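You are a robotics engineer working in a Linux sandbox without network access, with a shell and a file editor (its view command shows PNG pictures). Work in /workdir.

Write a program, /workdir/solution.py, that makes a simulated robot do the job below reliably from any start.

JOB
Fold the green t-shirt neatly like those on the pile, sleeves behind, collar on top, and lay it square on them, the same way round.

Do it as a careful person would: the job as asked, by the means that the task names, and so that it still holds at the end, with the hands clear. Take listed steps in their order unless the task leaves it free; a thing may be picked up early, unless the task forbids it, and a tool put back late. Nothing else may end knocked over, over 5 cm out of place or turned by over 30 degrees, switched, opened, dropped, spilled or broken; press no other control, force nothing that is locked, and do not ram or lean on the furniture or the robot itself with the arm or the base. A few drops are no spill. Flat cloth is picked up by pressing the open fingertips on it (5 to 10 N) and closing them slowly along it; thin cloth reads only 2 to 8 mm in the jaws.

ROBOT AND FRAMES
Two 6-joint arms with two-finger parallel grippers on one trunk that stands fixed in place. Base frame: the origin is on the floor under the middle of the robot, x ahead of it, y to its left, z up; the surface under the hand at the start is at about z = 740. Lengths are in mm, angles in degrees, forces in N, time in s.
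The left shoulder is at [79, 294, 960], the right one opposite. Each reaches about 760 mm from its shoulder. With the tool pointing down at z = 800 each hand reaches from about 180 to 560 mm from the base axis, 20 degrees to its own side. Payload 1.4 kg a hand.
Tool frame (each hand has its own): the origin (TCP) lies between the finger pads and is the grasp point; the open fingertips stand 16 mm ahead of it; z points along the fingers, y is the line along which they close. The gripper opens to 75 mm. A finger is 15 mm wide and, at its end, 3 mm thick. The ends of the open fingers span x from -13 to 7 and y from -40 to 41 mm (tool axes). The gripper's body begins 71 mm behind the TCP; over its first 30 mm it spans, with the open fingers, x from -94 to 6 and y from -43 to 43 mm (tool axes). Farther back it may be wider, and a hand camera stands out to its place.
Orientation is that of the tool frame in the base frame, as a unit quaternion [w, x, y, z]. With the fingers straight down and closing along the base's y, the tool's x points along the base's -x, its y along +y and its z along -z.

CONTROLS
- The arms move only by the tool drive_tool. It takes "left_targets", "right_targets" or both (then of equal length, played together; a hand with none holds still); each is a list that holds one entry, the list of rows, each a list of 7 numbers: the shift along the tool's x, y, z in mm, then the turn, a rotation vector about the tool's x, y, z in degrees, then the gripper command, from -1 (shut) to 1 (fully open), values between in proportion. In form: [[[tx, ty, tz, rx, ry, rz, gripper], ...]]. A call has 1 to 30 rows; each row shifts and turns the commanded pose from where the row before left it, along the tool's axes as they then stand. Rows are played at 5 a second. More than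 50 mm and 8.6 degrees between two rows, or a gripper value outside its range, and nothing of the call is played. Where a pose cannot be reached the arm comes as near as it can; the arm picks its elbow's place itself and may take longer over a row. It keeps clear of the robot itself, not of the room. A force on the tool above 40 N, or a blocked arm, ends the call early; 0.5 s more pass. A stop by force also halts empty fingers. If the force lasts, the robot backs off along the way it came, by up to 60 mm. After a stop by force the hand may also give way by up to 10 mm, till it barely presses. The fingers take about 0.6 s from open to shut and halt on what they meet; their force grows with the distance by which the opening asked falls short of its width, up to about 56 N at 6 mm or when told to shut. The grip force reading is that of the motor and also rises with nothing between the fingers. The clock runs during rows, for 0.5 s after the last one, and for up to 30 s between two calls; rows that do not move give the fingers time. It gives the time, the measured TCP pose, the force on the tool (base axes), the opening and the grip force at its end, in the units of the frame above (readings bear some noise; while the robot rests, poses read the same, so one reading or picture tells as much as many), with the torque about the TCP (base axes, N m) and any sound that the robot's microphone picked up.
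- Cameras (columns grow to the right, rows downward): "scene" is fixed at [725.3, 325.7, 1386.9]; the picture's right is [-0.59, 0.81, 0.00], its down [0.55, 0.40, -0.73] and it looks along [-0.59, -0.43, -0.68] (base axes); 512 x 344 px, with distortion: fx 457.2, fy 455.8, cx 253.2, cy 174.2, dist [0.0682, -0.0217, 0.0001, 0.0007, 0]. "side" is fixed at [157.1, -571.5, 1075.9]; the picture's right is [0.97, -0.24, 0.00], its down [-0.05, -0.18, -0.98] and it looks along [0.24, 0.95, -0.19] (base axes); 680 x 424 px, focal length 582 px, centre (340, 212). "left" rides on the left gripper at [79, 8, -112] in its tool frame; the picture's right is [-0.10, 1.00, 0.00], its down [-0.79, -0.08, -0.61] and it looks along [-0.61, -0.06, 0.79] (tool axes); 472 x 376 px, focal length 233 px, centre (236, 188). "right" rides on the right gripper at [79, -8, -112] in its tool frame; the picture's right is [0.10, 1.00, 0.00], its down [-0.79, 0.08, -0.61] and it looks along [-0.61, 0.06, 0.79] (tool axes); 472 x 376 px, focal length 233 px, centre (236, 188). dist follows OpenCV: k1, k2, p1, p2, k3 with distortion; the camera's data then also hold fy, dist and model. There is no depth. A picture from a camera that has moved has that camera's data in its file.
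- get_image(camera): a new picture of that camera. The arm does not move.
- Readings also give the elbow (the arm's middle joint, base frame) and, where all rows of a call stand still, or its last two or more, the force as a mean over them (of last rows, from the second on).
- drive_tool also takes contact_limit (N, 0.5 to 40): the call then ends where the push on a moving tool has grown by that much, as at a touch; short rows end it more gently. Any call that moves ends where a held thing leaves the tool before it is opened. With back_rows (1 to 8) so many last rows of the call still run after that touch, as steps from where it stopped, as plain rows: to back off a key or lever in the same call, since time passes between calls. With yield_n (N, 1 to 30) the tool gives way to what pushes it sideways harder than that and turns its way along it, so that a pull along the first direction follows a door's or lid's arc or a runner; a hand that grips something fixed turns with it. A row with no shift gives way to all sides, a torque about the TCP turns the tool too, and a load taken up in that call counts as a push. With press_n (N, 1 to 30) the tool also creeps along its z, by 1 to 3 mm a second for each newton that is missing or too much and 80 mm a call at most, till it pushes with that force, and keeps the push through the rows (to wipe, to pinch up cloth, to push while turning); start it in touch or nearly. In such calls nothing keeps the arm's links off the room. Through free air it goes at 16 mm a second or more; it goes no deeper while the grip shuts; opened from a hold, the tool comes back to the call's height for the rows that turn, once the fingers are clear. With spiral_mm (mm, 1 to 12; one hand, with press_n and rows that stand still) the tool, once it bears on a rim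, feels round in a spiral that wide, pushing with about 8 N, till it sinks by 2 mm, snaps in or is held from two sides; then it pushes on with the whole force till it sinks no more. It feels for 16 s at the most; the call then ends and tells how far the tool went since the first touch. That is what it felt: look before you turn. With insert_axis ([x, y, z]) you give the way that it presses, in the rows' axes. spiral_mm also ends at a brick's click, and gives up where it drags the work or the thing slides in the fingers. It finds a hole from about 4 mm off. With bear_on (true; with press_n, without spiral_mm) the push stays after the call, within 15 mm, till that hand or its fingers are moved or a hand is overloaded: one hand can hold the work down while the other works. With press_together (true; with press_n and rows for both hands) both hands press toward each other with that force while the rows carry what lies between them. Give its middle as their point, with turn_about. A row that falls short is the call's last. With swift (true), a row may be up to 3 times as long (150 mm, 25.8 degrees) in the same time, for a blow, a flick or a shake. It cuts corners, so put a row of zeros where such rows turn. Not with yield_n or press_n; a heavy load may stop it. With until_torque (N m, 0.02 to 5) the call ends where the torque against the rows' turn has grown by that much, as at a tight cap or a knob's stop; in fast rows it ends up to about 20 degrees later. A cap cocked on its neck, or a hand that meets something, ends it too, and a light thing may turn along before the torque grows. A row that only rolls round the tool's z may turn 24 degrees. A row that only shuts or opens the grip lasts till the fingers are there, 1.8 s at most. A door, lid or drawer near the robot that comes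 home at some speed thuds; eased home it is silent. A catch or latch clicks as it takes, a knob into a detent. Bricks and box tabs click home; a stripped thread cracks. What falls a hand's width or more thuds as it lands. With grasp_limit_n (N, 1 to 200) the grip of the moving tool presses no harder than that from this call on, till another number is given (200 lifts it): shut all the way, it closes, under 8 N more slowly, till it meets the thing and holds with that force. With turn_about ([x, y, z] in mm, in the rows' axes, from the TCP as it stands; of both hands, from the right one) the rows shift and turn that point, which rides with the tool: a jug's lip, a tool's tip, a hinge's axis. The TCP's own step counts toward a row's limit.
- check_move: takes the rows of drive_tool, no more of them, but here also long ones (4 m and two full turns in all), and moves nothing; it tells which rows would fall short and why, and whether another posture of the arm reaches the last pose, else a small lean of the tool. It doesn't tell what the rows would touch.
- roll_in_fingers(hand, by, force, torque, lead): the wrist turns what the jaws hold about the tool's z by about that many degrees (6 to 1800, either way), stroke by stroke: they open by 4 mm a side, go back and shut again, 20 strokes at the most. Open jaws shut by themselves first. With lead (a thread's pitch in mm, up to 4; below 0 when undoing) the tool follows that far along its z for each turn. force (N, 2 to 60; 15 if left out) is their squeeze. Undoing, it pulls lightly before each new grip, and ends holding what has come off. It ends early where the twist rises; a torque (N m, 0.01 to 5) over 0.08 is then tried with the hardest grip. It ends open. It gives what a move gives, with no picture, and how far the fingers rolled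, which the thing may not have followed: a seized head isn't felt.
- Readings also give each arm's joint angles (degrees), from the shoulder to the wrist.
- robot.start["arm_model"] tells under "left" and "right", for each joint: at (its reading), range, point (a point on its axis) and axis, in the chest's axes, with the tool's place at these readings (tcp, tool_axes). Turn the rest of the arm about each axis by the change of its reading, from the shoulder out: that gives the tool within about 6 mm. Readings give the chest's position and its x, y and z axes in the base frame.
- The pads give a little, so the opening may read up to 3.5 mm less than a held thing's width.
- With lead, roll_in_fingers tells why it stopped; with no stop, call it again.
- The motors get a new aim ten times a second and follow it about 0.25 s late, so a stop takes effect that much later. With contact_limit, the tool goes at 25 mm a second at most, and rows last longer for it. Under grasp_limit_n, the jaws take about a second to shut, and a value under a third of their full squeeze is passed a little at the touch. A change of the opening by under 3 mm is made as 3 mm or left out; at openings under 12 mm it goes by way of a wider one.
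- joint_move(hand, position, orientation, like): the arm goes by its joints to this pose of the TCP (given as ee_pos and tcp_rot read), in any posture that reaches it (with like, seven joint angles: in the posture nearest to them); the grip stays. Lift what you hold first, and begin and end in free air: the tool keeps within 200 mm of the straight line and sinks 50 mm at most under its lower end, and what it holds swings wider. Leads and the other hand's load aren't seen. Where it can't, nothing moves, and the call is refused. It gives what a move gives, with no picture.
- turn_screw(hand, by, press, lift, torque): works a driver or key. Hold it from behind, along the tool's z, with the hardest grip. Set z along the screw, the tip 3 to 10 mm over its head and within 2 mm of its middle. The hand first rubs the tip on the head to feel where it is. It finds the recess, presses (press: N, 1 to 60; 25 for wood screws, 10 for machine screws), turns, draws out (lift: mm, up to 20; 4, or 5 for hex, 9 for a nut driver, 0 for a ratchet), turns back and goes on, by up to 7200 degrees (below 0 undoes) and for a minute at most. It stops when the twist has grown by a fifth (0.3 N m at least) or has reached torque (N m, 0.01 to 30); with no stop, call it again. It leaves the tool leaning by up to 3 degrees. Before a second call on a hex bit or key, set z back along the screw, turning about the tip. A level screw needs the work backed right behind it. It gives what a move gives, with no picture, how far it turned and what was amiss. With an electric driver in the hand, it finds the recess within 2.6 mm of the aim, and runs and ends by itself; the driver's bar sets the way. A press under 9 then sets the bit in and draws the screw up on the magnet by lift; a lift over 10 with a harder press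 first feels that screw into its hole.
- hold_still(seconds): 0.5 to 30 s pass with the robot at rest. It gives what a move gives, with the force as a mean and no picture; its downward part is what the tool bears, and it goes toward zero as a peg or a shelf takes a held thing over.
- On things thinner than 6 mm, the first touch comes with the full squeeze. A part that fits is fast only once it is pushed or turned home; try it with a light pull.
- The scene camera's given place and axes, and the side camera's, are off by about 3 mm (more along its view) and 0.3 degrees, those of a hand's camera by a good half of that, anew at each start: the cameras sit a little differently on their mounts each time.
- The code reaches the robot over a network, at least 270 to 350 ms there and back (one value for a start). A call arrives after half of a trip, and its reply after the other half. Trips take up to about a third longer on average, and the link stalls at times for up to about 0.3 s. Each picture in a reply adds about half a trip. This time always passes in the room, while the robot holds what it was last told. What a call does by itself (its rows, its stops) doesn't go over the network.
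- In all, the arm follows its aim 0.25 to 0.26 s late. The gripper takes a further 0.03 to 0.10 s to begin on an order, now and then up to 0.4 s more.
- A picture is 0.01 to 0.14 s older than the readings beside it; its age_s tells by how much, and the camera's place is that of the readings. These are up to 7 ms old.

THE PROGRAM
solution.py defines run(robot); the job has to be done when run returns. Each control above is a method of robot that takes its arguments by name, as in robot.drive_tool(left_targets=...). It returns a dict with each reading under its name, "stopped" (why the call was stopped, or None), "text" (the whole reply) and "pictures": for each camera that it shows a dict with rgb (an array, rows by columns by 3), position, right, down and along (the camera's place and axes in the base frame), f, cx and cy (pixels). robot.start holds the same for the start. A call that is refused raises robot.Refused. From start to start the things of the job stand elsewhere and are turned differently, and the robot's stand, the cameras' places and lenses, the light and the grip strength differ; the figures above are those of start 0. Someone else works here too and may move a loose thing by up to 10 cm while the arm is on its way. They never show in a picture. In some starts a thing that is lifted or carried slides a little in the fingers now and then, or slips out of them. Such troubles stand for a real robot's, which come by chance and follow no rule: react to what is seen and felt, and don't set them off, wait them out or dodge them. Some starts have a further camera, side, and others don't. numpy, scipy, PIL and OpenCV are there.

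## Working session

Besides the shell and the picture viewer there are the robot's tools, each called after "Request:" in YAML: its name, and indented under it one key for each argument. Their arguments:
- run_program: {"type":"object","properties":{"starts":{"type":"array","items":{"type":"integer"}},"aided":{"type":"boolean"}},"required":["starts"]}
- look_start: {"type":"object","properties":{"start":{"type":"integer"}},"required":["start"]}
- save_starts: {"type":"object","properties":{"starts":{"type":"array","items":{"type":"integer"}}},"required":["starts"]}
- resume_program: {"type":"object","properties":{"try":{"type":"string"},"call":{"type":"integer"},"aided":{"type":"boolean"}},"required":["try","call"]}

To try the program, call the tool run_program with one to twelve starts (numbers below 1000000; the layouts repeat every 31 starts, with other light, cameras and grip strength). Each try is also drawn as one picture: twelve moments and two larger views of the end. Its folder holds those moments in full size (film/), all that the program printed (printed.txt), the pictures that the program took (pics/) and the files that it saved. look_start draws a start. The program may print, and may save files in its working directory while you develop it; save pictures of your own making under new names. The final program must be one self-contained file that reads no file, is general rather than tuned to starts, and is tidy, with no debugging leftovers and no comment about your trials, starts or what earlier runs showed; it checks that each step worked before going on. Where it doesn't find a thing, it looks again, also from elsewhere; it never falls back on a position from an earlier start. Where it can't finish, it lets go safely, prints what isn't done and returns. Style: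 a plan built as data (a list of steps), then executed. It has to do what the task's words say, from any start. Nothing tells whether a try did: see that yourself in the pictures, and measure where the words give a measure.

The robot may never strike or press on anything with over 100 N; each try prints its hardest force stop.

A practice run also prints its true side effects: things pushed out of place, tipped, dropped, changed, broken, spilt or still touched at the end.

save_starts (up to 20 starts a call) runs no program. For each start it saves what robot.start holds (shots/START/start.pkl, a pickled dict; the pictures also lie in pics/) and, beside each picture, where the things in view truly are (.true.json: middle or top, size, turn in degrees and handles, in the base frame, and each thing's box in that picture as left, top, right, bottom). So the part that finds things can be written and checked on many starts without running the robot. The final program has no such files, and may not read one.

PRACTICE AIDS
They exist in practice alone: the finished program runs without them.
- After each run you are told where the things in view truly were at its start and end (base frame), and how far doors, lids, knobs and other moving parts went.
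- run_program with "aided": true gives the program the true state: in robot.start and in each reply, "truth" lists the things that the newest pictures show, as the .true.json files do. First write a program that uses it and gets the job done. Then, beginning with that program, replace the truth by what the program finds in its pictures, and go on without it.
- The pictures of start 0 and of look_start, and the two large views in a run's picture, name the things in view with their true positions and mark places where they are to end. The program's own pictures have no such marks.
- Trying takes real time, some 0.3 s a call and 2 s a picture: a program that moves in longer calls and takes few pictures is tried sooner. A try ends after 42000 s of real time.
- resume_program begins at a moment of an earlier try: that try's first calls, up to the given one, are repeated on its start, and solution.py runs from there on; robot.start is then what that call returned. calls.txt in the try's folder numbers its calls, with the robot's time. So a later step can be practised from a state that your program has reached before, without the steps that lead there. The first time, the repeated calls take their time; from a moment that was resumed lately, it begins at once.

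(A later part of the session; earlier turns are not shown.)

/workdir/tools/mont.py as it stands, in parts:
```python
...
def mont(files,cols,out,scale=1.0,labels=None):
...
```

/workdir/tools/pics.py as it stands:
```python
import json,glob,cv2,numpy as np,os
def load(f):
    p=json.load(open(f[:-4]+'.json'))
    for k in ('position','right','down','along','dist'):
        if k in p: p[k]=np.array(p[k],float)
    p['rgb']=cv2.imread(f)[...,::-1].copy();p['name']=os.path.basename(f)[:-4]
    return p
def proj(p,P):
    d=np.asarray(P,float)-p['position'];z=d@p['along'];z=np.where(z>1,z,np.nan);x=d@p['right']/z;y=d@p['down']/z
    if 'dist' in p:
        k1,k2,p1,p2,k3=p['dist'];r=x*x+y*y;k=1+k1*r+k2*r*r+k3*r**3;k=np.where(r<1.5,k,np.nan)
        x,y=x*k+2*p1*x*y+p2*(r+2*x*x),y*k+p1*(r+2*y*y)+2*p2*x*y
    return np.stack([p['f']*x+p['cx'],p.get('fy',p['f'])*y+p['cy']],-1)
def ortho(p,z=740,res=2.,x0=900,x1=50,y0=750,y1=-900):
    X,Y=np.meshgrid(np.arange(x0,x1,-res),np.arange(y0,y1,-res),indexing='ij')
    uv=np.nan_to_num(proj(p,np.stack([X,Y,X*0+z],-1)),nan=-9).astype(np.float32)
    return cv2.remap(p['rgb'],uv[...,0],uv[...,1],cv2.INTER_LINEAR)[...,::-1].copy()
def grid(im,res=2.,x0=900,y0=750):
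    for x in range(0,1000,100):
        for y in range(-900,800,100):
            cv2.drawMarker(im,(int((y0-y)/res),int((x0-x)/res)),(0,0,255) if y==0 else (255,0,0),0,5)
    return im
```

Request:
run_program:
  starts: [0,31,11,19,23,24]
  aided: true

```text
start 0: the program ran to its end; ended at 76 s after 72 calls; force stops 0; side effects: none; picture: runs/007_start0/film.png
truly, at the start (base frame, mm): green t-shirt middle [424.0, 78.0, 761.0], its own corners (two of the hem, then the upper outer ends) [[334.0, 193.0, 741.0], [448.0, 83.0, 745.0], [302.0, 122.0, 744.0], [417.0, 260.0, 741.0]], the middle of its top edge [537.0, 116.0, 741.0], 24% lying open
truly, at the end (base frame, mm): green t-shirt middle [424.0, 78.0, 761.0], its own corners (two of the hem, then the upper outer ends) [[334.0, 193.0, 741.0], [448.0, 83.0, 745.0], [302.0, 122.0, 744.0], [417.0, 260.0, 741.0]], the middle of its top edge [537.0, 116.0, 741.0], 24% lying open; folded green t-shirt middle [508.0, -434.0, 769.0], turned -84.0 degrees; folded green t-shirt middle [511.0, -424.0, 749.0], turned -86.0 degrees
F [-3.4, 2.3, -3.7] gap 75.0 0.0
   right [ 433.  -217.6 1110.5] err [-2.2 -4.3 -0.2] [-0.3 -0.3 -0.7] F [-3.3, -1.7, -4.7] gap 75.0 0.0
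rows 6 real 1.3 clock 42.1 None []
   left [ 469.   299.5 1073.2] err [-1.8 -1.3  0.8] [ 0.5  0.  -0.5] F [-4.6, -1.1, -3.4] gap 75.0 0.0
   right [ 469.  -299.5 1073.2] err [-1.5  1.2  0.5] [-0.4 -0.1  0.7] F [-9.1, 1.5, -7.4] gap 75.0 0.1
rows 2 real 0.9 clock 44.4 None []
   left [ 378.5  284.5 1089.8] err [ 3.   0.4 -0.4] [ 0.4 -0.5 -0.1] F [2.9, -0.6, 4.5] gap 75.0 0.1
   right [ 378.5 -284.5 1089.8] err [ 2.6 -0.9 -1.3] [-0.5  0.1  0.3] F [4.5, -0.1, 3.8] gap 75.0 0.1
rows 9 real 1.5 clock 48.0 None []
   left [252.6 403.2 972.4] err [ 1.8 -2.3  0.6] [-0.6  0.2 -0.7] F [4.6, 0.0, 2.7] gap 75.0 0.0
   right [ 252.6 -403.2  972.4] err [2.5 1.5 0.1] [0.4 0.4 1. ] F [3.6, -0.1, 2.2] gap 75.0 0.1
rows 14 real 1.9 clock 52.7 None []
   left [ 377.1  256.  1094.6] err [-1.3  0.4 -0.9] [-0.1  0.1 -0.3] F [-0.9, 2.4, -2.6] gap 75.0 0.0
   right [ 377.1 -256.  1094.6] err [-1.1 -0.1 -1. ] [ 0.  -0.3  0.5] F [-4.3, -1.0, -4.4] gap 75.0 0.1
rows 3 real 1.0 clock 55.1 None []
   left [ 370.2  201.8 1118.7] err [-0.4  2.5 -1.1] [ 0.7 -0.2  0.2] F [-1.6, 0.6, -1.7] gap 75.0 0.0
   right [ 370.2 -201.8 1118.7] err [-0.2 -1.2 -1.3] [-0.3 -0.  -0.1] F [-0.1, -0.3, 0.6] gap 75.0 0.0
rows 12 real 1.8 clock 59.2 None []
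   left [ 351.7  300.  1084.8] err [-2.2 -0.5 -0.4] [-0.5  0.5  0.3] F [-2.6, -0.4, -3.7] gap 75.0 0.1
   right [ 351.7 -300.  1084.8] err [-1.4  1.  -0.9] [ 0.4  0.4 -0.2] F [0.0, -0.1, 1.6] gap 75.0 0.0
rows 7 real 1.6 clock 62.5 None []
   left [325.7 121.2 853.9] err [2.2 0.1 5.5] [-0.8 -0.7 -0.2] F [2.0, 0.4, 4.2] gap 75.0 0.1
   right [ 325.7 -121.2  853.9] err [2.7 1.8 4.7] [ 0.7 -0.5  0. ] F [1.1, 0.2, 1.8] gap 75.0 0.1
rows 7 real 1.5 clock 65.6 None []
   left [305.7  31.7 890.3] err [1.4 1.4 1.4] [ 0.1 -0.6 -0. ] F [-2.4, 2.2, 0.6] gap 75.0 0.0
   right [305.7 -31.7 890.3] err [ 1.6 -0.8  2.2] [-0.  -0.8  0.6] F [2.1, 0.6, 0.9] gap 75.0 0.0
rows 18 real 2.7 clock 71.0 None []
   left [406.9 409.6 890.3] err [-2.4 -4.1 -1.4] [-0.7  0.2  0.1] F [-4.9, 0.1, -1.5] gap 75.0 0.0
   right [ 406.9 -409.6  890.3] err [ 1.1  3.4 -0.1] [ 0.7 -0.3 -0.1] F [-5.7, 1.0, 1.6] gap 75.0 0.0
rows 11 real 2.0 clock 75.0 None []
   left [ 351.7  300.  1084.8] err [ 3.4  0.2 -6. ] [ 0.3  0.5 -0.5] F [2.1, -0.6, 0.9] gap 75.0 0.2
   right [ 351.7 -300.  1084.8] err [ 1.4 -0.5 -4.7] [-0.3  0.7  0.5] F [-3.4, -0.2, -6.1] gap 75.0 0.1

start 31: the program ran to its end; ended at 82 s after 72 calls; force stops 0; side effects: none; picture: runs/007_start31/film.png
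truly, at the start (base frame, mm): green t-shirt middle [424.0, 78.0, 761.0], its own corners (two of the hem, then the upper outer ends) [[334.0, 193.0, 741.0], [448.0, 83.0, 745.0], [302.0, 122.0, 744.0], [417.0, 260.0, 741.0]], the middle of its top edge [537.0, 116.0, 741.0], 24% lying open
truly, at the end (base frame, mm): green t-shirt middle [424.0, 78.0, 761.0], its own corners (two of the hem, then the upper outer ends) [[334.0, 193.0, 741.0], [448.0, 83.0, 745.0], [302.0, 122.0, 744.0], [417.0, 260.0, 741.0]], the middle of its top edge [537.0, 116.0, 741.0], 24% lying open; folded green t-shirt middle [508.0, -434.0, 769.0], turned -84.0 degrees; folded green t-shirt middle [511.0, -424.0, 749.0], turned -86.0 degrees
 [-5.3, 3.6, -6.1] gap 74.9 0.0
   right [ 433.  -217.6 1110.5] err [-0.1 -1.6  1.8] [-0.2 -0.5 -0.7] F [-7.2, -3.6, -7.4] gap 74.9 0.1
rows 6 real 1.4 clock 45.4 None []
   left [ 469.   299.5 1073.2] err [-0.2 -0.9  2. ] [ 0.5 -0.2 -0.5] F [-1.1, 0.2, -1.1] gap 74.9 0.1
   right [ 469.  -299.5 1073.2] err [-2.2  0.3  1. ] [-0.5 -0.2  0.7] F [-9.1, 0.6, -7.9] gap 74.9 0.1
rows 2 real 0.9 clock 47.8 None []
   left [ 378.5  284.5 1089.8] err [ 5.4 -0.1  4.6] [ 0.5 -1.1 -0.1] F [3.8, 0.1, 4.3] gap 74.9 0.0
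   right [ 378.5 -284.5 1089.8] err [ 0.6 -0.5 -1.1] [-0.4  0.   0.3] F [3.5, 0.0, 4.4] gap 74.9 0.1
rows 9 real 1.6 clock 51.7 None []
   left [252.6 403.2 972.4] err [ 1.1 -1.   0.1] [-0.4  0.2 -0.8] F [-0.1, -1.2, -0.5] gap 74.9 0.1
   right [ 252.6 -403.2  972.4] err [3.1 3.  1.3] [0.3 0.2 0.7] F [3.0, 0.1, 3.5] gap 74.9 0.1
rows 14 real 2.3 clock 56.6 None []
   left [ 377.1  256.  1094.6] err [-0.6  1.4 -0.9] [-0.2 -0.  -0.1] F [-5.5, 1.2, -7.7] gap 74.9 0.1
   right [ 377.1 -256.  1094.6] err [-0.8 -0.4 -0.9] [ 0.  -0.   0.3] F [-4.2, -1.3, -4.2] gap 74.9 0.1
rows 3 real 1.0 clock 59.3 None []
   left [ 370.2  201.8 1118.7] err [-0.2  1.6 -1.1] [ 0.3 -0.2  0.2] F [0.9, 0.7, 0.8] gap 74.9 0.2
   right [ 370.2 -201.8 1118.7] err [ 0.2 -2.9  0.3] [-0.6  0.  -0.3] F [0.7, -0.1, 1.9] gap 74.9 0.2
rows 12 real 1.8 clock 63.6 None []
   left [ 351.7  300.  1084.8] err [-3.3 -1.2 -0.8] [-0.6  0.5  0.4] F [-0.6, -0.5, -0.9] gap 74.9 0.1
   right [ 351.7 -300.  1084.8] err [-1.4  2.3  0.6] [ 0.6  0.3 -0.1] F [3.4, -0.3, 4.5] gap 74.9 0.1
rows 7 real 1.6 clock 67.0 None []
   left [325.7 121.2 853.9] err [ 2.8 -1.3  4.6] [-0.7 -0.7 -0.1] F [4.3, -0.5, 1.7] gap 74.9 0.0
   right [ 325.7 -121.2  853.9] err [2.9 2.  4. ] [ 0.6 -0.7  0.1] F [0.1, -1.3, 1.2] gap 74.9 0.1
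rows 7 real 1.7 clock 70.5 None []
   left [305.7  31.7 890.3] err [2.3 0.7 1.5] [ 0.3 -0.9 -0.1] F [-2.6, 3.2, 0.1] gap 74.9 0.1
   right [305.7 -31.7 890.3] err [ 2.  -1.   1.5] [-0.2 -0.9  0.4] F [1.4, 2.0, -0.8] gap 74.9 0.2
rows 18 real 3.1 clock 76.2 None []
   left [406.9 409.6 890.3] err [-1.9 -3.  -1.1] [-0.6  0.2  0.1] F [0.8, -1.3, -0.9] gap 74.9 0.0
   right [ 406.9 -409.6  890.3] err [ 0.7  3.1 -0.3] [ 0.4 -0.3  0.2] F [-3.0, 1.3, 0.4] gap 74.9 0.1
rows 11 real 2.2 clock 80.5 None []
   left [ 351.7  300.  1084.8] err [ 1.3  1.5 -4.9] [ 0.6  0.9 -0.5] F [1.4, -0.6, 0.0] gap 74.9 0.0
   right [ 351.7 -300.  1084.8] err [ 3.4 -0.5 -5.7] [-0.3  0.5  0.5] F [-0.9, 1.1, -2.7] gap 74.9 0.0

start 11: the program ran to its end; ended at 76 s after 72 calls; force stops 0; side effects: none; picture: runs/007_start11/film.png
truly, at the start (base frame, mm): green t-shirt middle [506.0, -82.0, 761.0], its own corners (two of the hem, then the upper outer ends) [[386.0, 1.0, 741.0], [527.0, -70.0, 745.0], [376.0, -76.0, 744.0], [445.0, 89.0, 741.0]], the middle of its top edge [602.0, -12.0, 741.0], 24% lying open; folded green t-shirt middle [461.0, -612.0, 769.0], turned -89.0 degrees
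truly, at the end (base frame, mm): green t-shirt middle [506.0, -82.0, 761.0], its own corners (two of the hem, then the upper outer ends) [[386.0, 1.0, 741.0], [527.0, -70.0, 745.0], [376.0, -76.0, 744.0], [445.0, 89.0, 741.0]], the middle of its top edge [602.0, -12.0, 741.0], 24% lying open
9] F [-7.2, 4.2, -6.8] gap 75.1 0.2
   right [ 433.  -217.6 1110.5] err [-2.4 -2.8 -0.2] [-0.1  0.  -0.9] F [-4.3, -3.0, -5.8] gap 75.1 0.0
rows 6 real 1.6 clock 42.6 None []
   left [ 469.   299.5 1073.2] err [-2.3 -0.2  1.4] [ 0.7 -0.4 -0.3] F [-8.5, -0.7, -6.2] gap 75.1 0.0
   right [ 469.  -299.5 1073.2] err [-3.   0.8 -0.1] [-0.7  0.1  0.3] F [-7.6, 0.6, -6.5] gap 75.1 0.0
rows 2 real 0.8 clock 44.7 None []
   left [ 378.5  284.5 1089.8] err [4.7 0.7 2.3] [ 0.5 -0.3 -0. ] F [4.2, -1.3, 4.2] gap 75.1 0.0
   right [ 378.5 -284.5 1089.8] err [4.7 0.5 2.2] [-0.5 -0.4  0. ] F [3.4, 0.4, 4.0] gap 75.1 0.2
rows 9 real 1.4 clock 48.3 None []
   left [252.6 403.2 972.4] err [ 2.1 -3.3 -0.7] [-0.6  0.1 -0.7] F [4.9, 0.5, 2.8] gap 75.1 0.1
   right [ 252.6 -403.2  972.4] err [2.4 1.3 0.5] [0.5 0.3 0.8] F [3.2, -0.7, 2.4] gap 75.1 0.1
rows 14 real 2.3 clock 52.9 None []
   left [ 377.1  256.  1094.6] err [-1.1 -0.2 -0.2] [-0.1 -0.3 -0.3] F [-5.7, 0.5, -6.9] gap 75.1 0.0
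   right [ 377.1 -256.  1094.6] err [-1.1 -1.9 -1. ] [-0.  -0.1  0.3] F [0.1, -0.6, -1.0] gap 75.1 0.1
rows 3 real 0.9 clock 55.3 None []
   left [ 370.2  201.8 1118.7] err [-0.3  1.4 -0.8] [ 0.4 -0.2  0.1] F [-3.1, 0.9, -2.6] gap 75.1 0.0
   right [ 370.2 -201.8 1118.7] err [-1.2 -1.4 -1.6] [-0.8  0.1 -0. ] F [-0.6, -1.5, -0.8] gap 75.1 0.1
rows 12 real 2.0 clock 59.4 None []
   left [ 351.7  300.  1084.8] err [-2.1 -0.9 -0.2] [-0.3  0.3  0.2] F [-1.0, 1.3, 0.8] gap 75.1 0.0
   right [ 351.7 -300.  1084.8] err [-2.1  2.8 -0.6] [ 0.7  0.4 -0.7] F [-2.9, -1.0, -2.9] gap 75.1 0.0
rows 7 real 1.3 clock 62.6 None []
   left [325.7 121.2 853.9] err [ 0.4 -3.5  4.2] [-0.7 -0.6 -0. ] F [1.8, -0.3, 1.4] gap 75.1 0.1
   right [ 325.7 -121.2  853.9] err [1.1 5.  4.7] [ 0.4 -0.6  0. ] F [1.2, 0.4, 1.9] gap 75.1 0.1
rows 7 real 1.3 clock 65.8 None []
   left [305.7  31.7 890.3] err [-0.2 -0.2 -0.7] [ 0.3 -0.5 -0.3] F [-1.8, 1.4, 0.7] gap 75.1 0.1
   right [305.7 -31.7 890.3] err [0.4 0.9 1.4] [-0.4 -0.6  0.3] F [1.8, 1.7, -0.1] gap 75.1 0.1
rows 18 real 2.7 clock 71.2 None []
   left [406.9 409.6 890.3] err [-0.5 -3.5 -1.7] [-0.9 -0.1  0.1] F [1.2, -0.2, 0.5] gap 75.1 0.1
   right [ 406.9 -409.6  890.3] err [ 2.3  3.1 -0.2] [ 0.5 -0.4  0.1] F [-0.5, 0.5, 0.3] gap 75.1 0.0
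rows 11 real 1.9 clock 75.2 None []
   left [ 351.7  300.  1084.8] err [-0.3  1.5 -5.7] [ 0.4  0.5 -0.5] F [-2.4, -0.4, -4.8] gap 75.1 0.1
   right [ 351.7 -300.  1084.8] err [ 3.5 -1.1 -5.5] [-0.4  0.7  0.5] F [0.0, 0.9, -2.3] gap 75.1 0.1

start 19: the program ran to its end; ended at 76 s after 72 calls; force stops 0; side effects: none; picture: runs/007_start19/film.png
truly, at the start (base frame, mm): green t-shirt middle [390.0, 89.0, 761.0], its own corners (two of the hem, then the upper outer ends) [[299.0, 203.0, 741.0], [413.0, 95.0, 745.0], [267.0, 132.0, 744.0], [380.0, 270.0, 741.0]], the middle of its top edge [502.0, 128.0, 741.0], 24% lying open; folded green t-shirt middle [379.0, -349.0, 769.0], turned -88.0 degrees; folded green t-shirt middle [384.0, -344.0, 749.0], turned -90.0 degrees
truly, at the end (base frame, mm): green t-shirt middle [390.0, 89.0, 761.0], its own corners (two of the hem, then the upper outer ends) [[299.0, 203.0, 741.0], [413.0, 95.0, 745.0], [267.0, 132.0, 744.0], [380.0, 270.0, 741.0]], the middle of its top edge [502.0, 128.0, 741.0], 24% lying open; folded green t-shirt middle [379.0, -349.0, 769.0], turned -88.0 degrees; folded green t-shirt middle [384.0, -344.0, 749.0], turned -90.0 degrees
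6, -8.0] gap 75.1 0.1
   right [ 433.  -217.6 1110.5] err [-3.3 -3.2 -1.8] [-0.6 -0.1 -0.7] F [-5.5, -4.4, -6.0] gap 75.1 0.1
rows 6 real 1.5 clock 42.0 None []
   left [ 469.   299.5 1073.2] err [-0.6  0.3  1.8] [ 0.4 -0.4 -0.6] F [-6.2, -1.3, -5.5] gap 75.1 0.0
   right [ 469.  -299.5 1073.2] err [-3.3  0.3  0.3] [-0.6  0.1  0.3] F [-6.7, 0.9, -6.1] gap 75.1 0.0
rows 2 real 0.9 clock 44.1 None []
   left [ 378.5  284.5 1089.8] err [6.2 2.1 4.5] [ 0.3 -0.6  0.1] F [4.0, 0.2, 5.7] gap 75.1 0.2
   right [ 378.5 -284.5 1089.8] err [ 1.5 -0.7 -0.1] [-0.8 -0.7  0.1] F [3.4, -0.8, 4.3] gap 75.1 0.1
rows 9 real 1.5 clock 47.8 None []
   left [252.6 403.2 972.4] err [ 2.8 -4.1 -0.9] [-0.6  0.5 -0.8] F [4.6, 0.0, 2.7] gap 75.1 0.1
   right [ 252.6 -403.2  972.4] err [-0.4  0.8  1.2] [0.5 0.1 0.7] F [4.7, -1.8, 3.1] gap 75.1 0.1
rows 14 real 2.0 clock 52.4 None []
   left [ 377.1  256.  1094.6] err [-1.8 -0.3 -1.3] [-0.1 -0.1 -0.1] F [-3.8, 0.0, -3.2] gap 75.1 0.1
   right [ 377.1 -256.  1094.6] err [-2.8 -1.1 -1.4] [ 0.2 -0.2  0.2] F [-0.9, -1.2, -1.1] gap 75.1 0.1
rows 3 real 0.9 clock 54.9 None []
   left [ 370.2  201.8 1118.7] err [-0.2  1.5 -0.4] [ 0.3 -0.2  0.2] F [-3.0, -0.1, -1.6] gap 75.1 0.1
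   right [ 370.2 -201.8 1118.7] err [ 0.1 -3.4 -0.4] [-0.8 -0.2 -0.1] F [-4.6, -0.2, -6.2] gap 75.1 0.0
rows 12 real 2.1 clock 59.0 None []
   left [ 351.7  300.  1084.8] err [-4.6 -1.5 -0.6] [-0.8  0.7  0.3] F [-4.4, 0.3, -4.7] gap 75.1 0.1
   right [ 351.7 -300.  1084.8] err [-3.4  2.1  0.8] [ 0.9  0.7 -0.5] F [0.6, -0.1, 0.8] gap 75.1 0.0
rows 7 real 1.7 clock 62.2 None []
   left [325.7 121.2 853.9] err [ 2.6 -2.5  5.8] [-0.8 -0.6 -0.4] F [-0.1, 0.0, 2.4] gap 75.1 0.0
   right [ 325.7 -121.2  853.9] err [3.3 1.6 1.2] [ 0.7 -0.7  0. ] F [1.1, -0.7, 2.1] gap 75.1 0.1
rows 7 real 1.4 clock 65.4 None []
   left [305.7  31.7 890.3] err [ 1.2 -0.1  1.5] [ 0.  -0.7 -0.1] F [-5.4, 2.6, 0.7] gap 75.1 0.0
   right [305.7 -31.7 890.3] err [ 0.5 -2.7 -1.5] [-0.5 -0.4  0.3] F [-3.6, -1.0, -0.1] gap 75.1 0.0
rows 18 real 2.7 clock 70.8 None []
   left [406.9 409.6 890.3] err [-0.6 -3.2  0. ] [-0.6 -0.4  0.1] F [2.2, -2.1, -0.2] gap 75.1 0.1
   right [ 406.9 -409.6  890.3] err [ 0.7  3.7 -2.4] [ 0.8 -0.3 -0. ] F [2.0, 1.2, 0.3] gap 75.1 0.1
rows 11 real 2.2 clock 74.7 None []
   left [ 351.7  300.  1084.8] err [ 0.4  2.4 -7.4] [ 0.2  0.9 -0.7] F [-0.5, -1.5, -1.8] gap 75.1 0.2
   right [ 351.7 -300.  1084.8] err [ 0.6  1.1 -4.4] [-0.3  0.8  0.5] F [1.4, -0.8, -1.4] gap 75.1 0.0

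start 23: the program ran to its end; ended at 79 s after 72 calls; force stops 0; side effects: none; picture: runs/007_start23/film.png
truly, at the start (base frame, mm): green t-shirt middle [493.0, 41.0, 761.0], its own corners (two of the hem, then the upper outer ends) [[364.0, 110.0, 741.0], [513.0, 56.0, 745.0], [364.0, 31.0, 744.0], [412.0, 204.0, 741.0]], the middle of its top edge [581.0, 122.0, 741.0], 24% lying open; folded green t-shirt middle [549.0, -432.0, 769.0], turned -80.0 degrees; folded green t-shirt middle [551.0, -419.0, 749.0], turned -82.0 degrees
truly, at the end (base frame, mm): green t-shirt middle [493.0, 41.0, 761.0], its own corners (two of the hem, then the upper outer ends) [[364.0, 110.0, 741.0], [513.0, 56.0, 745.0], [364.0, 31.0, 744.0], [412.0, 204.0, 741.0]], the middle of its top edge [581.0, 122.0, 741.0], 24% lying open; folded green t-shirt middle [549.0, -432.0, 769.0], turned -80.0 degrees; folded green t-shirt middle [551.0, -419.0, 749.0], turned -82.0 degrees
] F [-1.2, 1.0, 0.3] gap 75.0 0.0
   right [ 433.  -217.6 1110.5] err [-5.3 -4.9 -1.7] [-0.6  0.1 -0.7] F [-3.6, -2.0, -3.8] gap 75.0 0.0
rows 6 real 1.3 clock 44.3 None []
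   left [ 469.   299.5 1073.2] err [-2.1 -1.1 -0. ] [ 0.7 -0.2 -0.5] F [-9.1, -1.4, -7.6] gap 75.0 0.1
   right [ 469.  -299.5 1073.2] err [-4.4  0.3 -1.1] [-0.8  0.3  0.5] F [-9.1, 0.9, -7.6] gap 75.0 0.0
rows 2 real 0.9 clock 46.8 None []
   left [ 378.5  284.5 1089.8] err [ 2.8 -0.4  2.3] [ 0.6 -0.5 -0.6] F [-0.4, -1.3, 1.9] gap 75.0 0.0
   right [ 378.5 -284.5 1089.8] err [ 5.3 -0.2  1.5] [-0.5 -0.8  0.2] F [3.2, 0.0, 4.0] gap 75.0 0.0
rows 9 real 1.7 clock 50.4 None []
   left [252.6 403.2 972.4] err [ 3.  -1.3  0.1] [-0.3  0.3 -1. ] F [6.0, 0.5, 2.7] gap 75.0 0.0
   right [ 252.6 -403.2  972.4] err [0.1 2.9 0.6] [0.5 0.1 0.8] F [4.6, -1.5, 3.1] gap 75.0 0.1
rows 14 real 2.4 clock 55.0 None []
   left [ 377.1  256.  1094.6] err [-0.8  1.8 -0.7] [-0.  -0.2 -0.3] F [-2.9, 1.7, -3.1] gap 75.0 0.1
   right [ 377.1 -256.  1094.6] err [-1.  -0.1 -0.6] [ 0.1 -0.2  0.2] F [-0.6, -0.8, -1.7] gap 75.0 0.1
rows 3 real 0.8 clock 57.4 None []
   left [ 370.2  201.8 1118.7] err [-0.4  2.6 -1.9] [0.7 0.  0.2] F [-5.2, 0.9, -4.6] gap 75.0 0.1
   right [ 370.2 -201.8 1118.7] err [-0.2 -1.1 -1.2] [-0.7 -0.3 -0.2] F [0.6, -1.6, 0.6] gap 75.0 0.1
rows 12 real 2.0 clock 61.7 None []
   left [ 351.7  300.  1084.8] err [-2.5 -1.3 -0.7] [-0.5  0.4  0.3] F [0.6, -0.4, -0.4] gap 75.0 0.1
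   right [ 351.7 -300.  1084.8] err [-2.4  1.7 -0.4] [ 0.7  0.3 -0.6] F [2.4, 0.1, 2.9] gap 75.0 0.0
rows 7 real 1.5 clock 65.0 None []
   left [325.7 121.2 853.9] err [2.  0.  5.9] [-0.6 -0.6 -0.1] F [1.1, 0.5, 3.0] gap 75.0 0.0
   right [ 325.7 -121.2  853.9] err [ 2.  -0.1  5.1] [ 0.5 -0.4  0.4] F [0.3, -0.5, 3.1] gap 75.0 0.0
rows 7 real 1.4 clock 68.4 None []
   left [305.7  31.7 890.3] err [1.7 1.9 1.6] [ 0.4 -0.9 -0.4] F [-1.6, 2.0, -0.1] gap 74.9 0.1
   right [305.7 -31.7 890.3] err [ 1.7 -2.1  1.1] [-0.7 -0.9  0.3] F [0.5, -1.2, 2.1] gap 74.9 0.1
rows 18 real 3.3 clock 74.0 None []
   left [406.9 409.6 890.3] err [ 1.8 -3.4  1.1] [-0.4 -0.5 -0.1] F [-3.4, -0.8, 0.1] gap 75.0 0.0
   right [ 406.9 -409.6  890.3] err [ 1.2  4.2 -1. ] [ 0.4 -0.3 -0.1] F [1.2, 1.3, 0.5] gap 75.0 0.0
rows 11 real 2.3 clock 78.3 None []
   left [ 351.7  300.  1084.8] err [ 1.9  0.6 -4.8] [ 0.5  0.8 -0.8] F [0.5, -1.0, -2.4] gap 75.0 0.1
   right [ 351.7 -300.  1084.8] err [ 1.6 -0.2 -4.7] [-0.7  0.3  0.5] F [-4.8, 0.6, -6.6] gap 75.0 0.2

start 24: the program ran to its end; ended at 79 s after 72 calls; force stops 0; side effects: none; picture: runs/007_start24/film.png
truly, at the start (base frame, mm): green t-shirt middle [347.0, 154.0, 761.0], its own corners (two of the hem, then the upper outer ends) [[214.0, 213.0, 741.0], [365.0, 170.0, 745.0], [219.0, 135.0, 744.0], [255.0, 311.0, 741.0]], the middle of its top edge [429.0, 240.0, 741.0], 24% lying open; folded green t-shirt middle [443.0, -401.0, 769.0], turned -106.0 degrees
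truly, at the end (base frame, mm): green t-shirt middle [347.0, 154.0, 761.0], its own corners (two of the hem, then the upper outer ends) [[214.0, 213.0, 741.0], [365.0, 170.0, 745.0], [219.0, 135.0, 744.0], [255.0, 311.0, 741.0]], the middle of its top edge [429.0, 240.0, 741.0], 24% lying open; folded green t-shirt middle [443.0, -401.0, 769.0], turned -106.0 degrees; folded green t-shirt middle [446.0, -391.0, 749.0], turned -108.0 degrees
0.7] F [-4.4, 2.2, -4.7] gap 75.0 0.0
   right [ 433.  -217.6 1110.5] err [-1.  -3.2  0.1] [ 0.1 -0.3 -0.9] F [-3.0, -3.1, -4.8] gap 75.0 0.0
rows 6 real 1.4 clock 44.2 None []
   left [ 469.   299.5 1073.2] err [-0.8 -2.4  1.4] [ 0.3 -0.3 -0.6] F [-8.2, -1.3, -6.6] gap 75.0 0.1
   right [ 469.  -299.5 1073.2] err [-1.3  1.5  1.3] [-0.8 -0.7  0.5] F [-2.9, 1.3, -1.7] gap 75.0 0.1
rows 2 real 0.7 clock 46.5 None []
   left [ 378.5  284.5 1089.8] err [ 4.5 -0.7  2.3] [ 0.9 -0.8 -0.2] F [3.8, -0.5, 5.0] gap 75.0 0.0
   right [ 378.5 -284.5 1089.8] err [1.9 0.9 0.7] [-1.  -0.2  0.2] F [3.3, 0.3, 4.3] gap 75.0 0.1
rows 9 real 1.6 clock 50.2 None []
   left [252.6 403.2 972.4] err [ 1.7 -2.3 -0.3] [-0.5  0.3 -0.7] F [4.1, 1.1, 3.2] gap 75.0 0.1
   right [ 252.6 -403.2  972.4] err [0.6 2.6 0.3] [0.5 0.5 0.8] F [4.5, 0.0, 2.6] gap 75.0 0.1
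rows 14 real 2.3 clock 54.9 None []
   left [ 377.1  256.  1094.6] err [-1.9  0.4 -1.3] [ 0.1 -0.1 -0.4] F [-2.7, 1.0, -1.8] gap 75.0 0.1
   right [ 377.1 -256.  1094.6] err [-1.5 -1.6 -1.5] [-0.  -0.1  0.3] F [0.3, 0.4, 1.1] gap 75.0 0.1
rows 3 real 1.0 clock 57.4 None []
   left [ 370.2  201.8 1118.7] err [-0.7  1.7 -1.3] [ 0.6 -0.4  0.2] F [-3.5, 0.3, -2.9] gap 75.0 0.0
   right [ 370.2 -201.8 1118.7] err [-0.2 -2.5 -1. ] [-0.7 -0.3  0. ] F [-0.5, -0.1, -1.3] gap 75.0 0.0
rows 12 real 2.2 clock 61.7 None []
   left [ 351.7  300.  1084.8] err [-3.  -0.8 -0.5] [-0.2  0.5  0.5] F [-0.8, 1.3, 0.4] gap 75.0 0.1
   right [ 351.7 -300.  1084.8] err [-2.3  1.3 -0.5] [ 0.3  0.5 -0.6] F [-0.7, -0.3, -0.6] gap 75.0 0.2
rows 7 real 1.6 clock 64.9 None []
   left [325.7 121.2 853.9] err [ 2.9 -1.4  4.7] [-0.4 -0.5 -0.2] F [1.8, 0.6, 2.5] gap 75.0 0.1
   right [ 325.7 -121.2  853.9] err [1.3 1.3 5. ] [ 0.5 -0.5  0. ] F [0.8, 0.0, 1.5] gap 75.0 0.1
rows 7 real 1.5 clock 68.2 None []
   left [305.7  31.7 890.3] err [1.3 0.7 0.1] [ 0.3 -0.7 -0.5] F [-1.0, 0.9, 1.1] gap 75.0 0.0
   right [305.7 -31.7 890.3] err [ 1.6 -0.3  1. ] [-0.1 -1.   0.3] F [1.2, -0.4, 1.5] gap 75.0 0.0
rows 18 real 3.2 clock 74.0 None []
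   left [406.9 409.6 890.3] err [-2.  -3.7 -1.4] [-0.6  0.3 -0.2] F [-2.9, -0.5, 0.1] gap 75.0 0.1
   right [ 406.9 -409.6  890.3] err [-2.5  4.6 -0.8] [0.6 0.2 0. ] F [-3.3, 1.1, 0.1] gap 75.0 0.0
rows 11 real 2.3 clock 78.1 None []
   left [ 351.7  300.  1084.8] err [ 2.4  0.1 -6.6] [ 0.4  0.7 -0.4] F [-3.7, -0.8, -5.3] gap 75.0 0.1
   right [ 351.7 -300.  1084.8] err [ 0.7  0.1 -5.4] [-0.5  0.8  0.4] F [-4.3, 1.5, -5.8] gap 75.0 0.0
```

```bash
cd /workdir; ls -ld --time-style=full-iso runs/*; ls runs/007*
```

```text
drwxr-xr-x 3 agent agent 4096 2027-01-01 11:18:26.512961998 +0000 runs/003_start5
drwxr-xr-x 4 agent agent 4096 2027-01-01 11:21:58.981764855 +0000 runs/004_start0
drwxr-xr-x 4 agent agent 4096 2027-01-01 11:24:26.141771062 +0000 runs/005_start0
drwxr-xr-x 4 agent agent 4096 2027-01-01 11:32:36.241791733 +0000 runs/006_start0
drwxr-xr-x 4 agent agent 4096 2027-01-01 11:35:16.289798484 +0000 runs/007_start0
drwxr-xr-x 4 agent agent 4096 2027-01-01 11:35:17.989798555 +0000 runs/007_start11
drwxr-xr-x 4 agent agent 4096 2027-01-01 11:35:16.661798499 +0000 runs/007_start19
drwxr-xr-x 4 agent agent 4096 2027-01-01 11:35:19.725798629 +0000 runs/007_start23
drwxr-xr-x 4 agent agent 4096 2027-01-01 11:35:21.033798684 +0000 runs/007_start24
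drwxr-xr-x 4 agent agent 4096 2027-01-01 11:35:19.365798614 +0000 runs/007_start31
runs/007_start0:
calls.txt
film
film.png
log.json
pics
printed.txt
solution.py

runs/007_start11:
calls.txt
film
film.png
log.json
pics
printed.txt
solution.py

runs/007_start19:
calls.txt
film
film.png
log.json
pics
printed.txt
solution.py

runs/007_start23:
calls.txt
film
film.png
log.json
pics
printed.txt
solution.py

runs/007_start24:
calls.txt
film
film.png
log.json
pics
printed.txt
solution.py

runs/007_start31:
calls.txt
film
film.png
log.json
pics
printed.txt
solution.py
```

```bash
cd /workdir
python3 - <<'E'
import sys;sys.path.insert(0,'tools')
from pics import *;from mont import mont
out=[]
for h in ('left','right'):
    fs=sorted(glob.glob(f'runs/007_start*/pics/*{h}.png'))
    A=np.array([cv2.imread(f) for f in fs]).astype(np.float32)
    m=np.percentile((A[...,2]-A[...,0])/(A.sum(-1)+30),93,axis=0)
    v=np.percentile(A.mean(-1),50,axis=0)
    im=np.clip(m*1000,0,255).astype(np.uint8);im=cv2.cvtColor(im,cv2.COLOR_GRAY2BGR)
    for x in range(0,472,50):
        for y in range(0,376,50): cv2.drawMarker(im,(x,y),(0,0,255),0,5)
    out.append(im)
mont(out,2,'v/a.png',2)
E
```

```text
(no output)
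```

View /workdir/v/a.png

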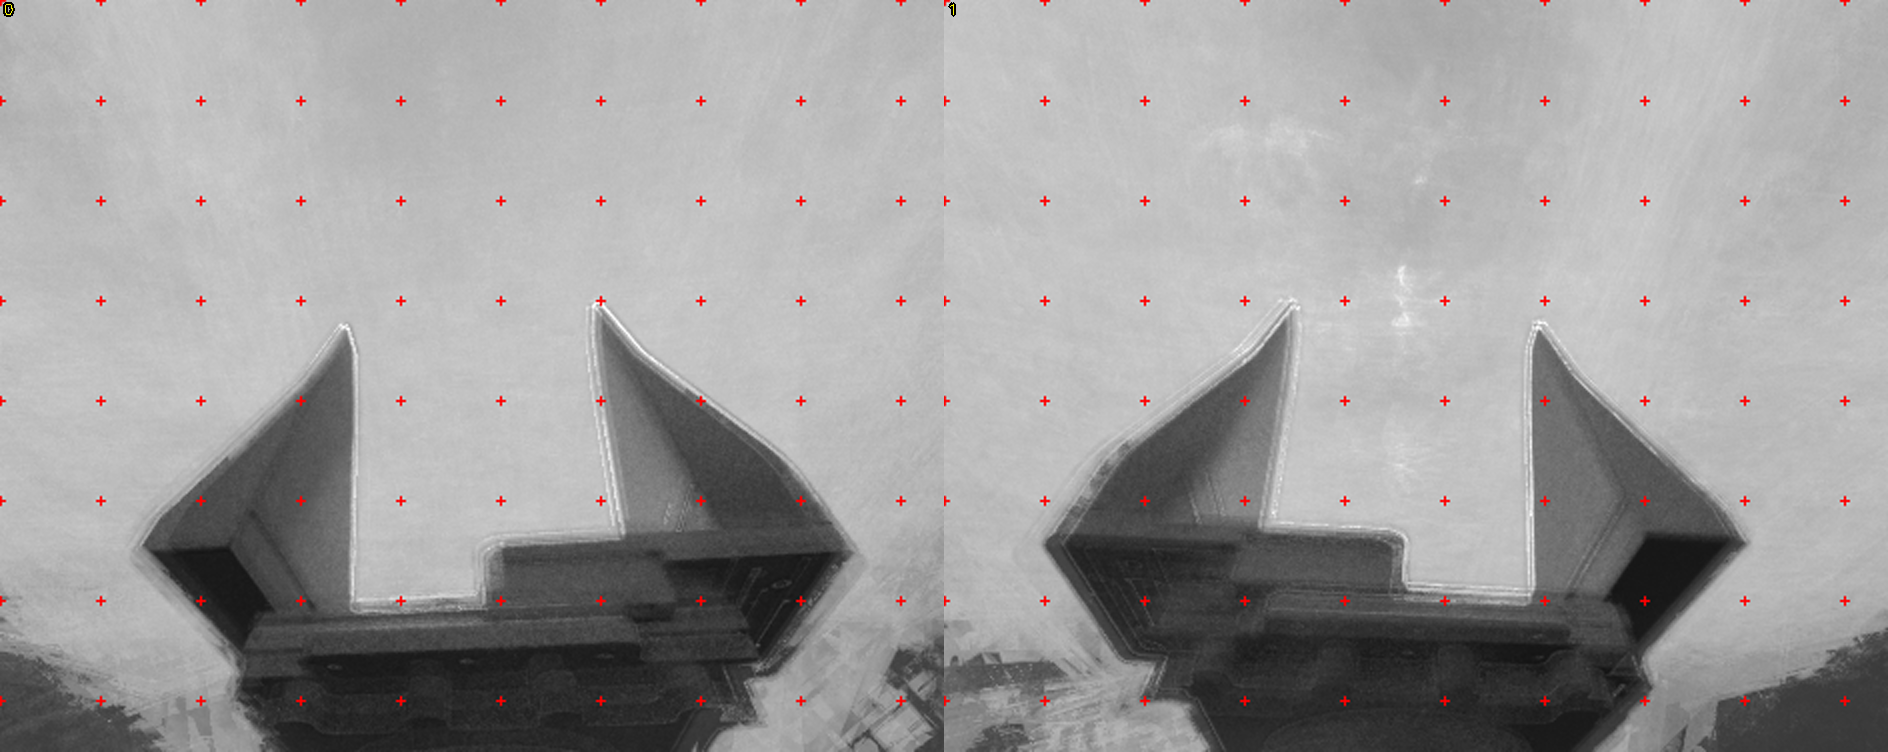

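```bash
cd /workdir; python3 - <<'E'
import sys;sys.path.insert(0,'tools')
from pics import *;from mont import mont
out=[]
for h in ('left','right','scene'):
    H=np.zeros((400,400))
    for i in range(31):
        im=cv2.GaussianBlur(cv2.imread(f'shots/{i}/pics/000_{h}.png').astype(np.float32),(0,0),.8)+4
        a=np.log(im[...,2]/im[...,1]);b=np.log(im[...,0]/im[...,1]);k=im.mean(-1)>30
        H+=np.histogram2d(b[k],a[k],400,[[-1,.6],[-.8,.8]])[0]
    im=cv2.applyColorMap(np.clip(np.log1p(H)*32,0,255).astype(np.uint8),cv2.COLORMAP_JET)
    for x in range(0,400,50):
        for y in range(0,400,50): cv2.drawMarker(im,(x,y),(255,255,255),0,7 if (x,y)!=(200,250) else 20)
    out.append(im)
mont(out,3,'v/a.png',1.3)
E
```

```text
(no output)
```

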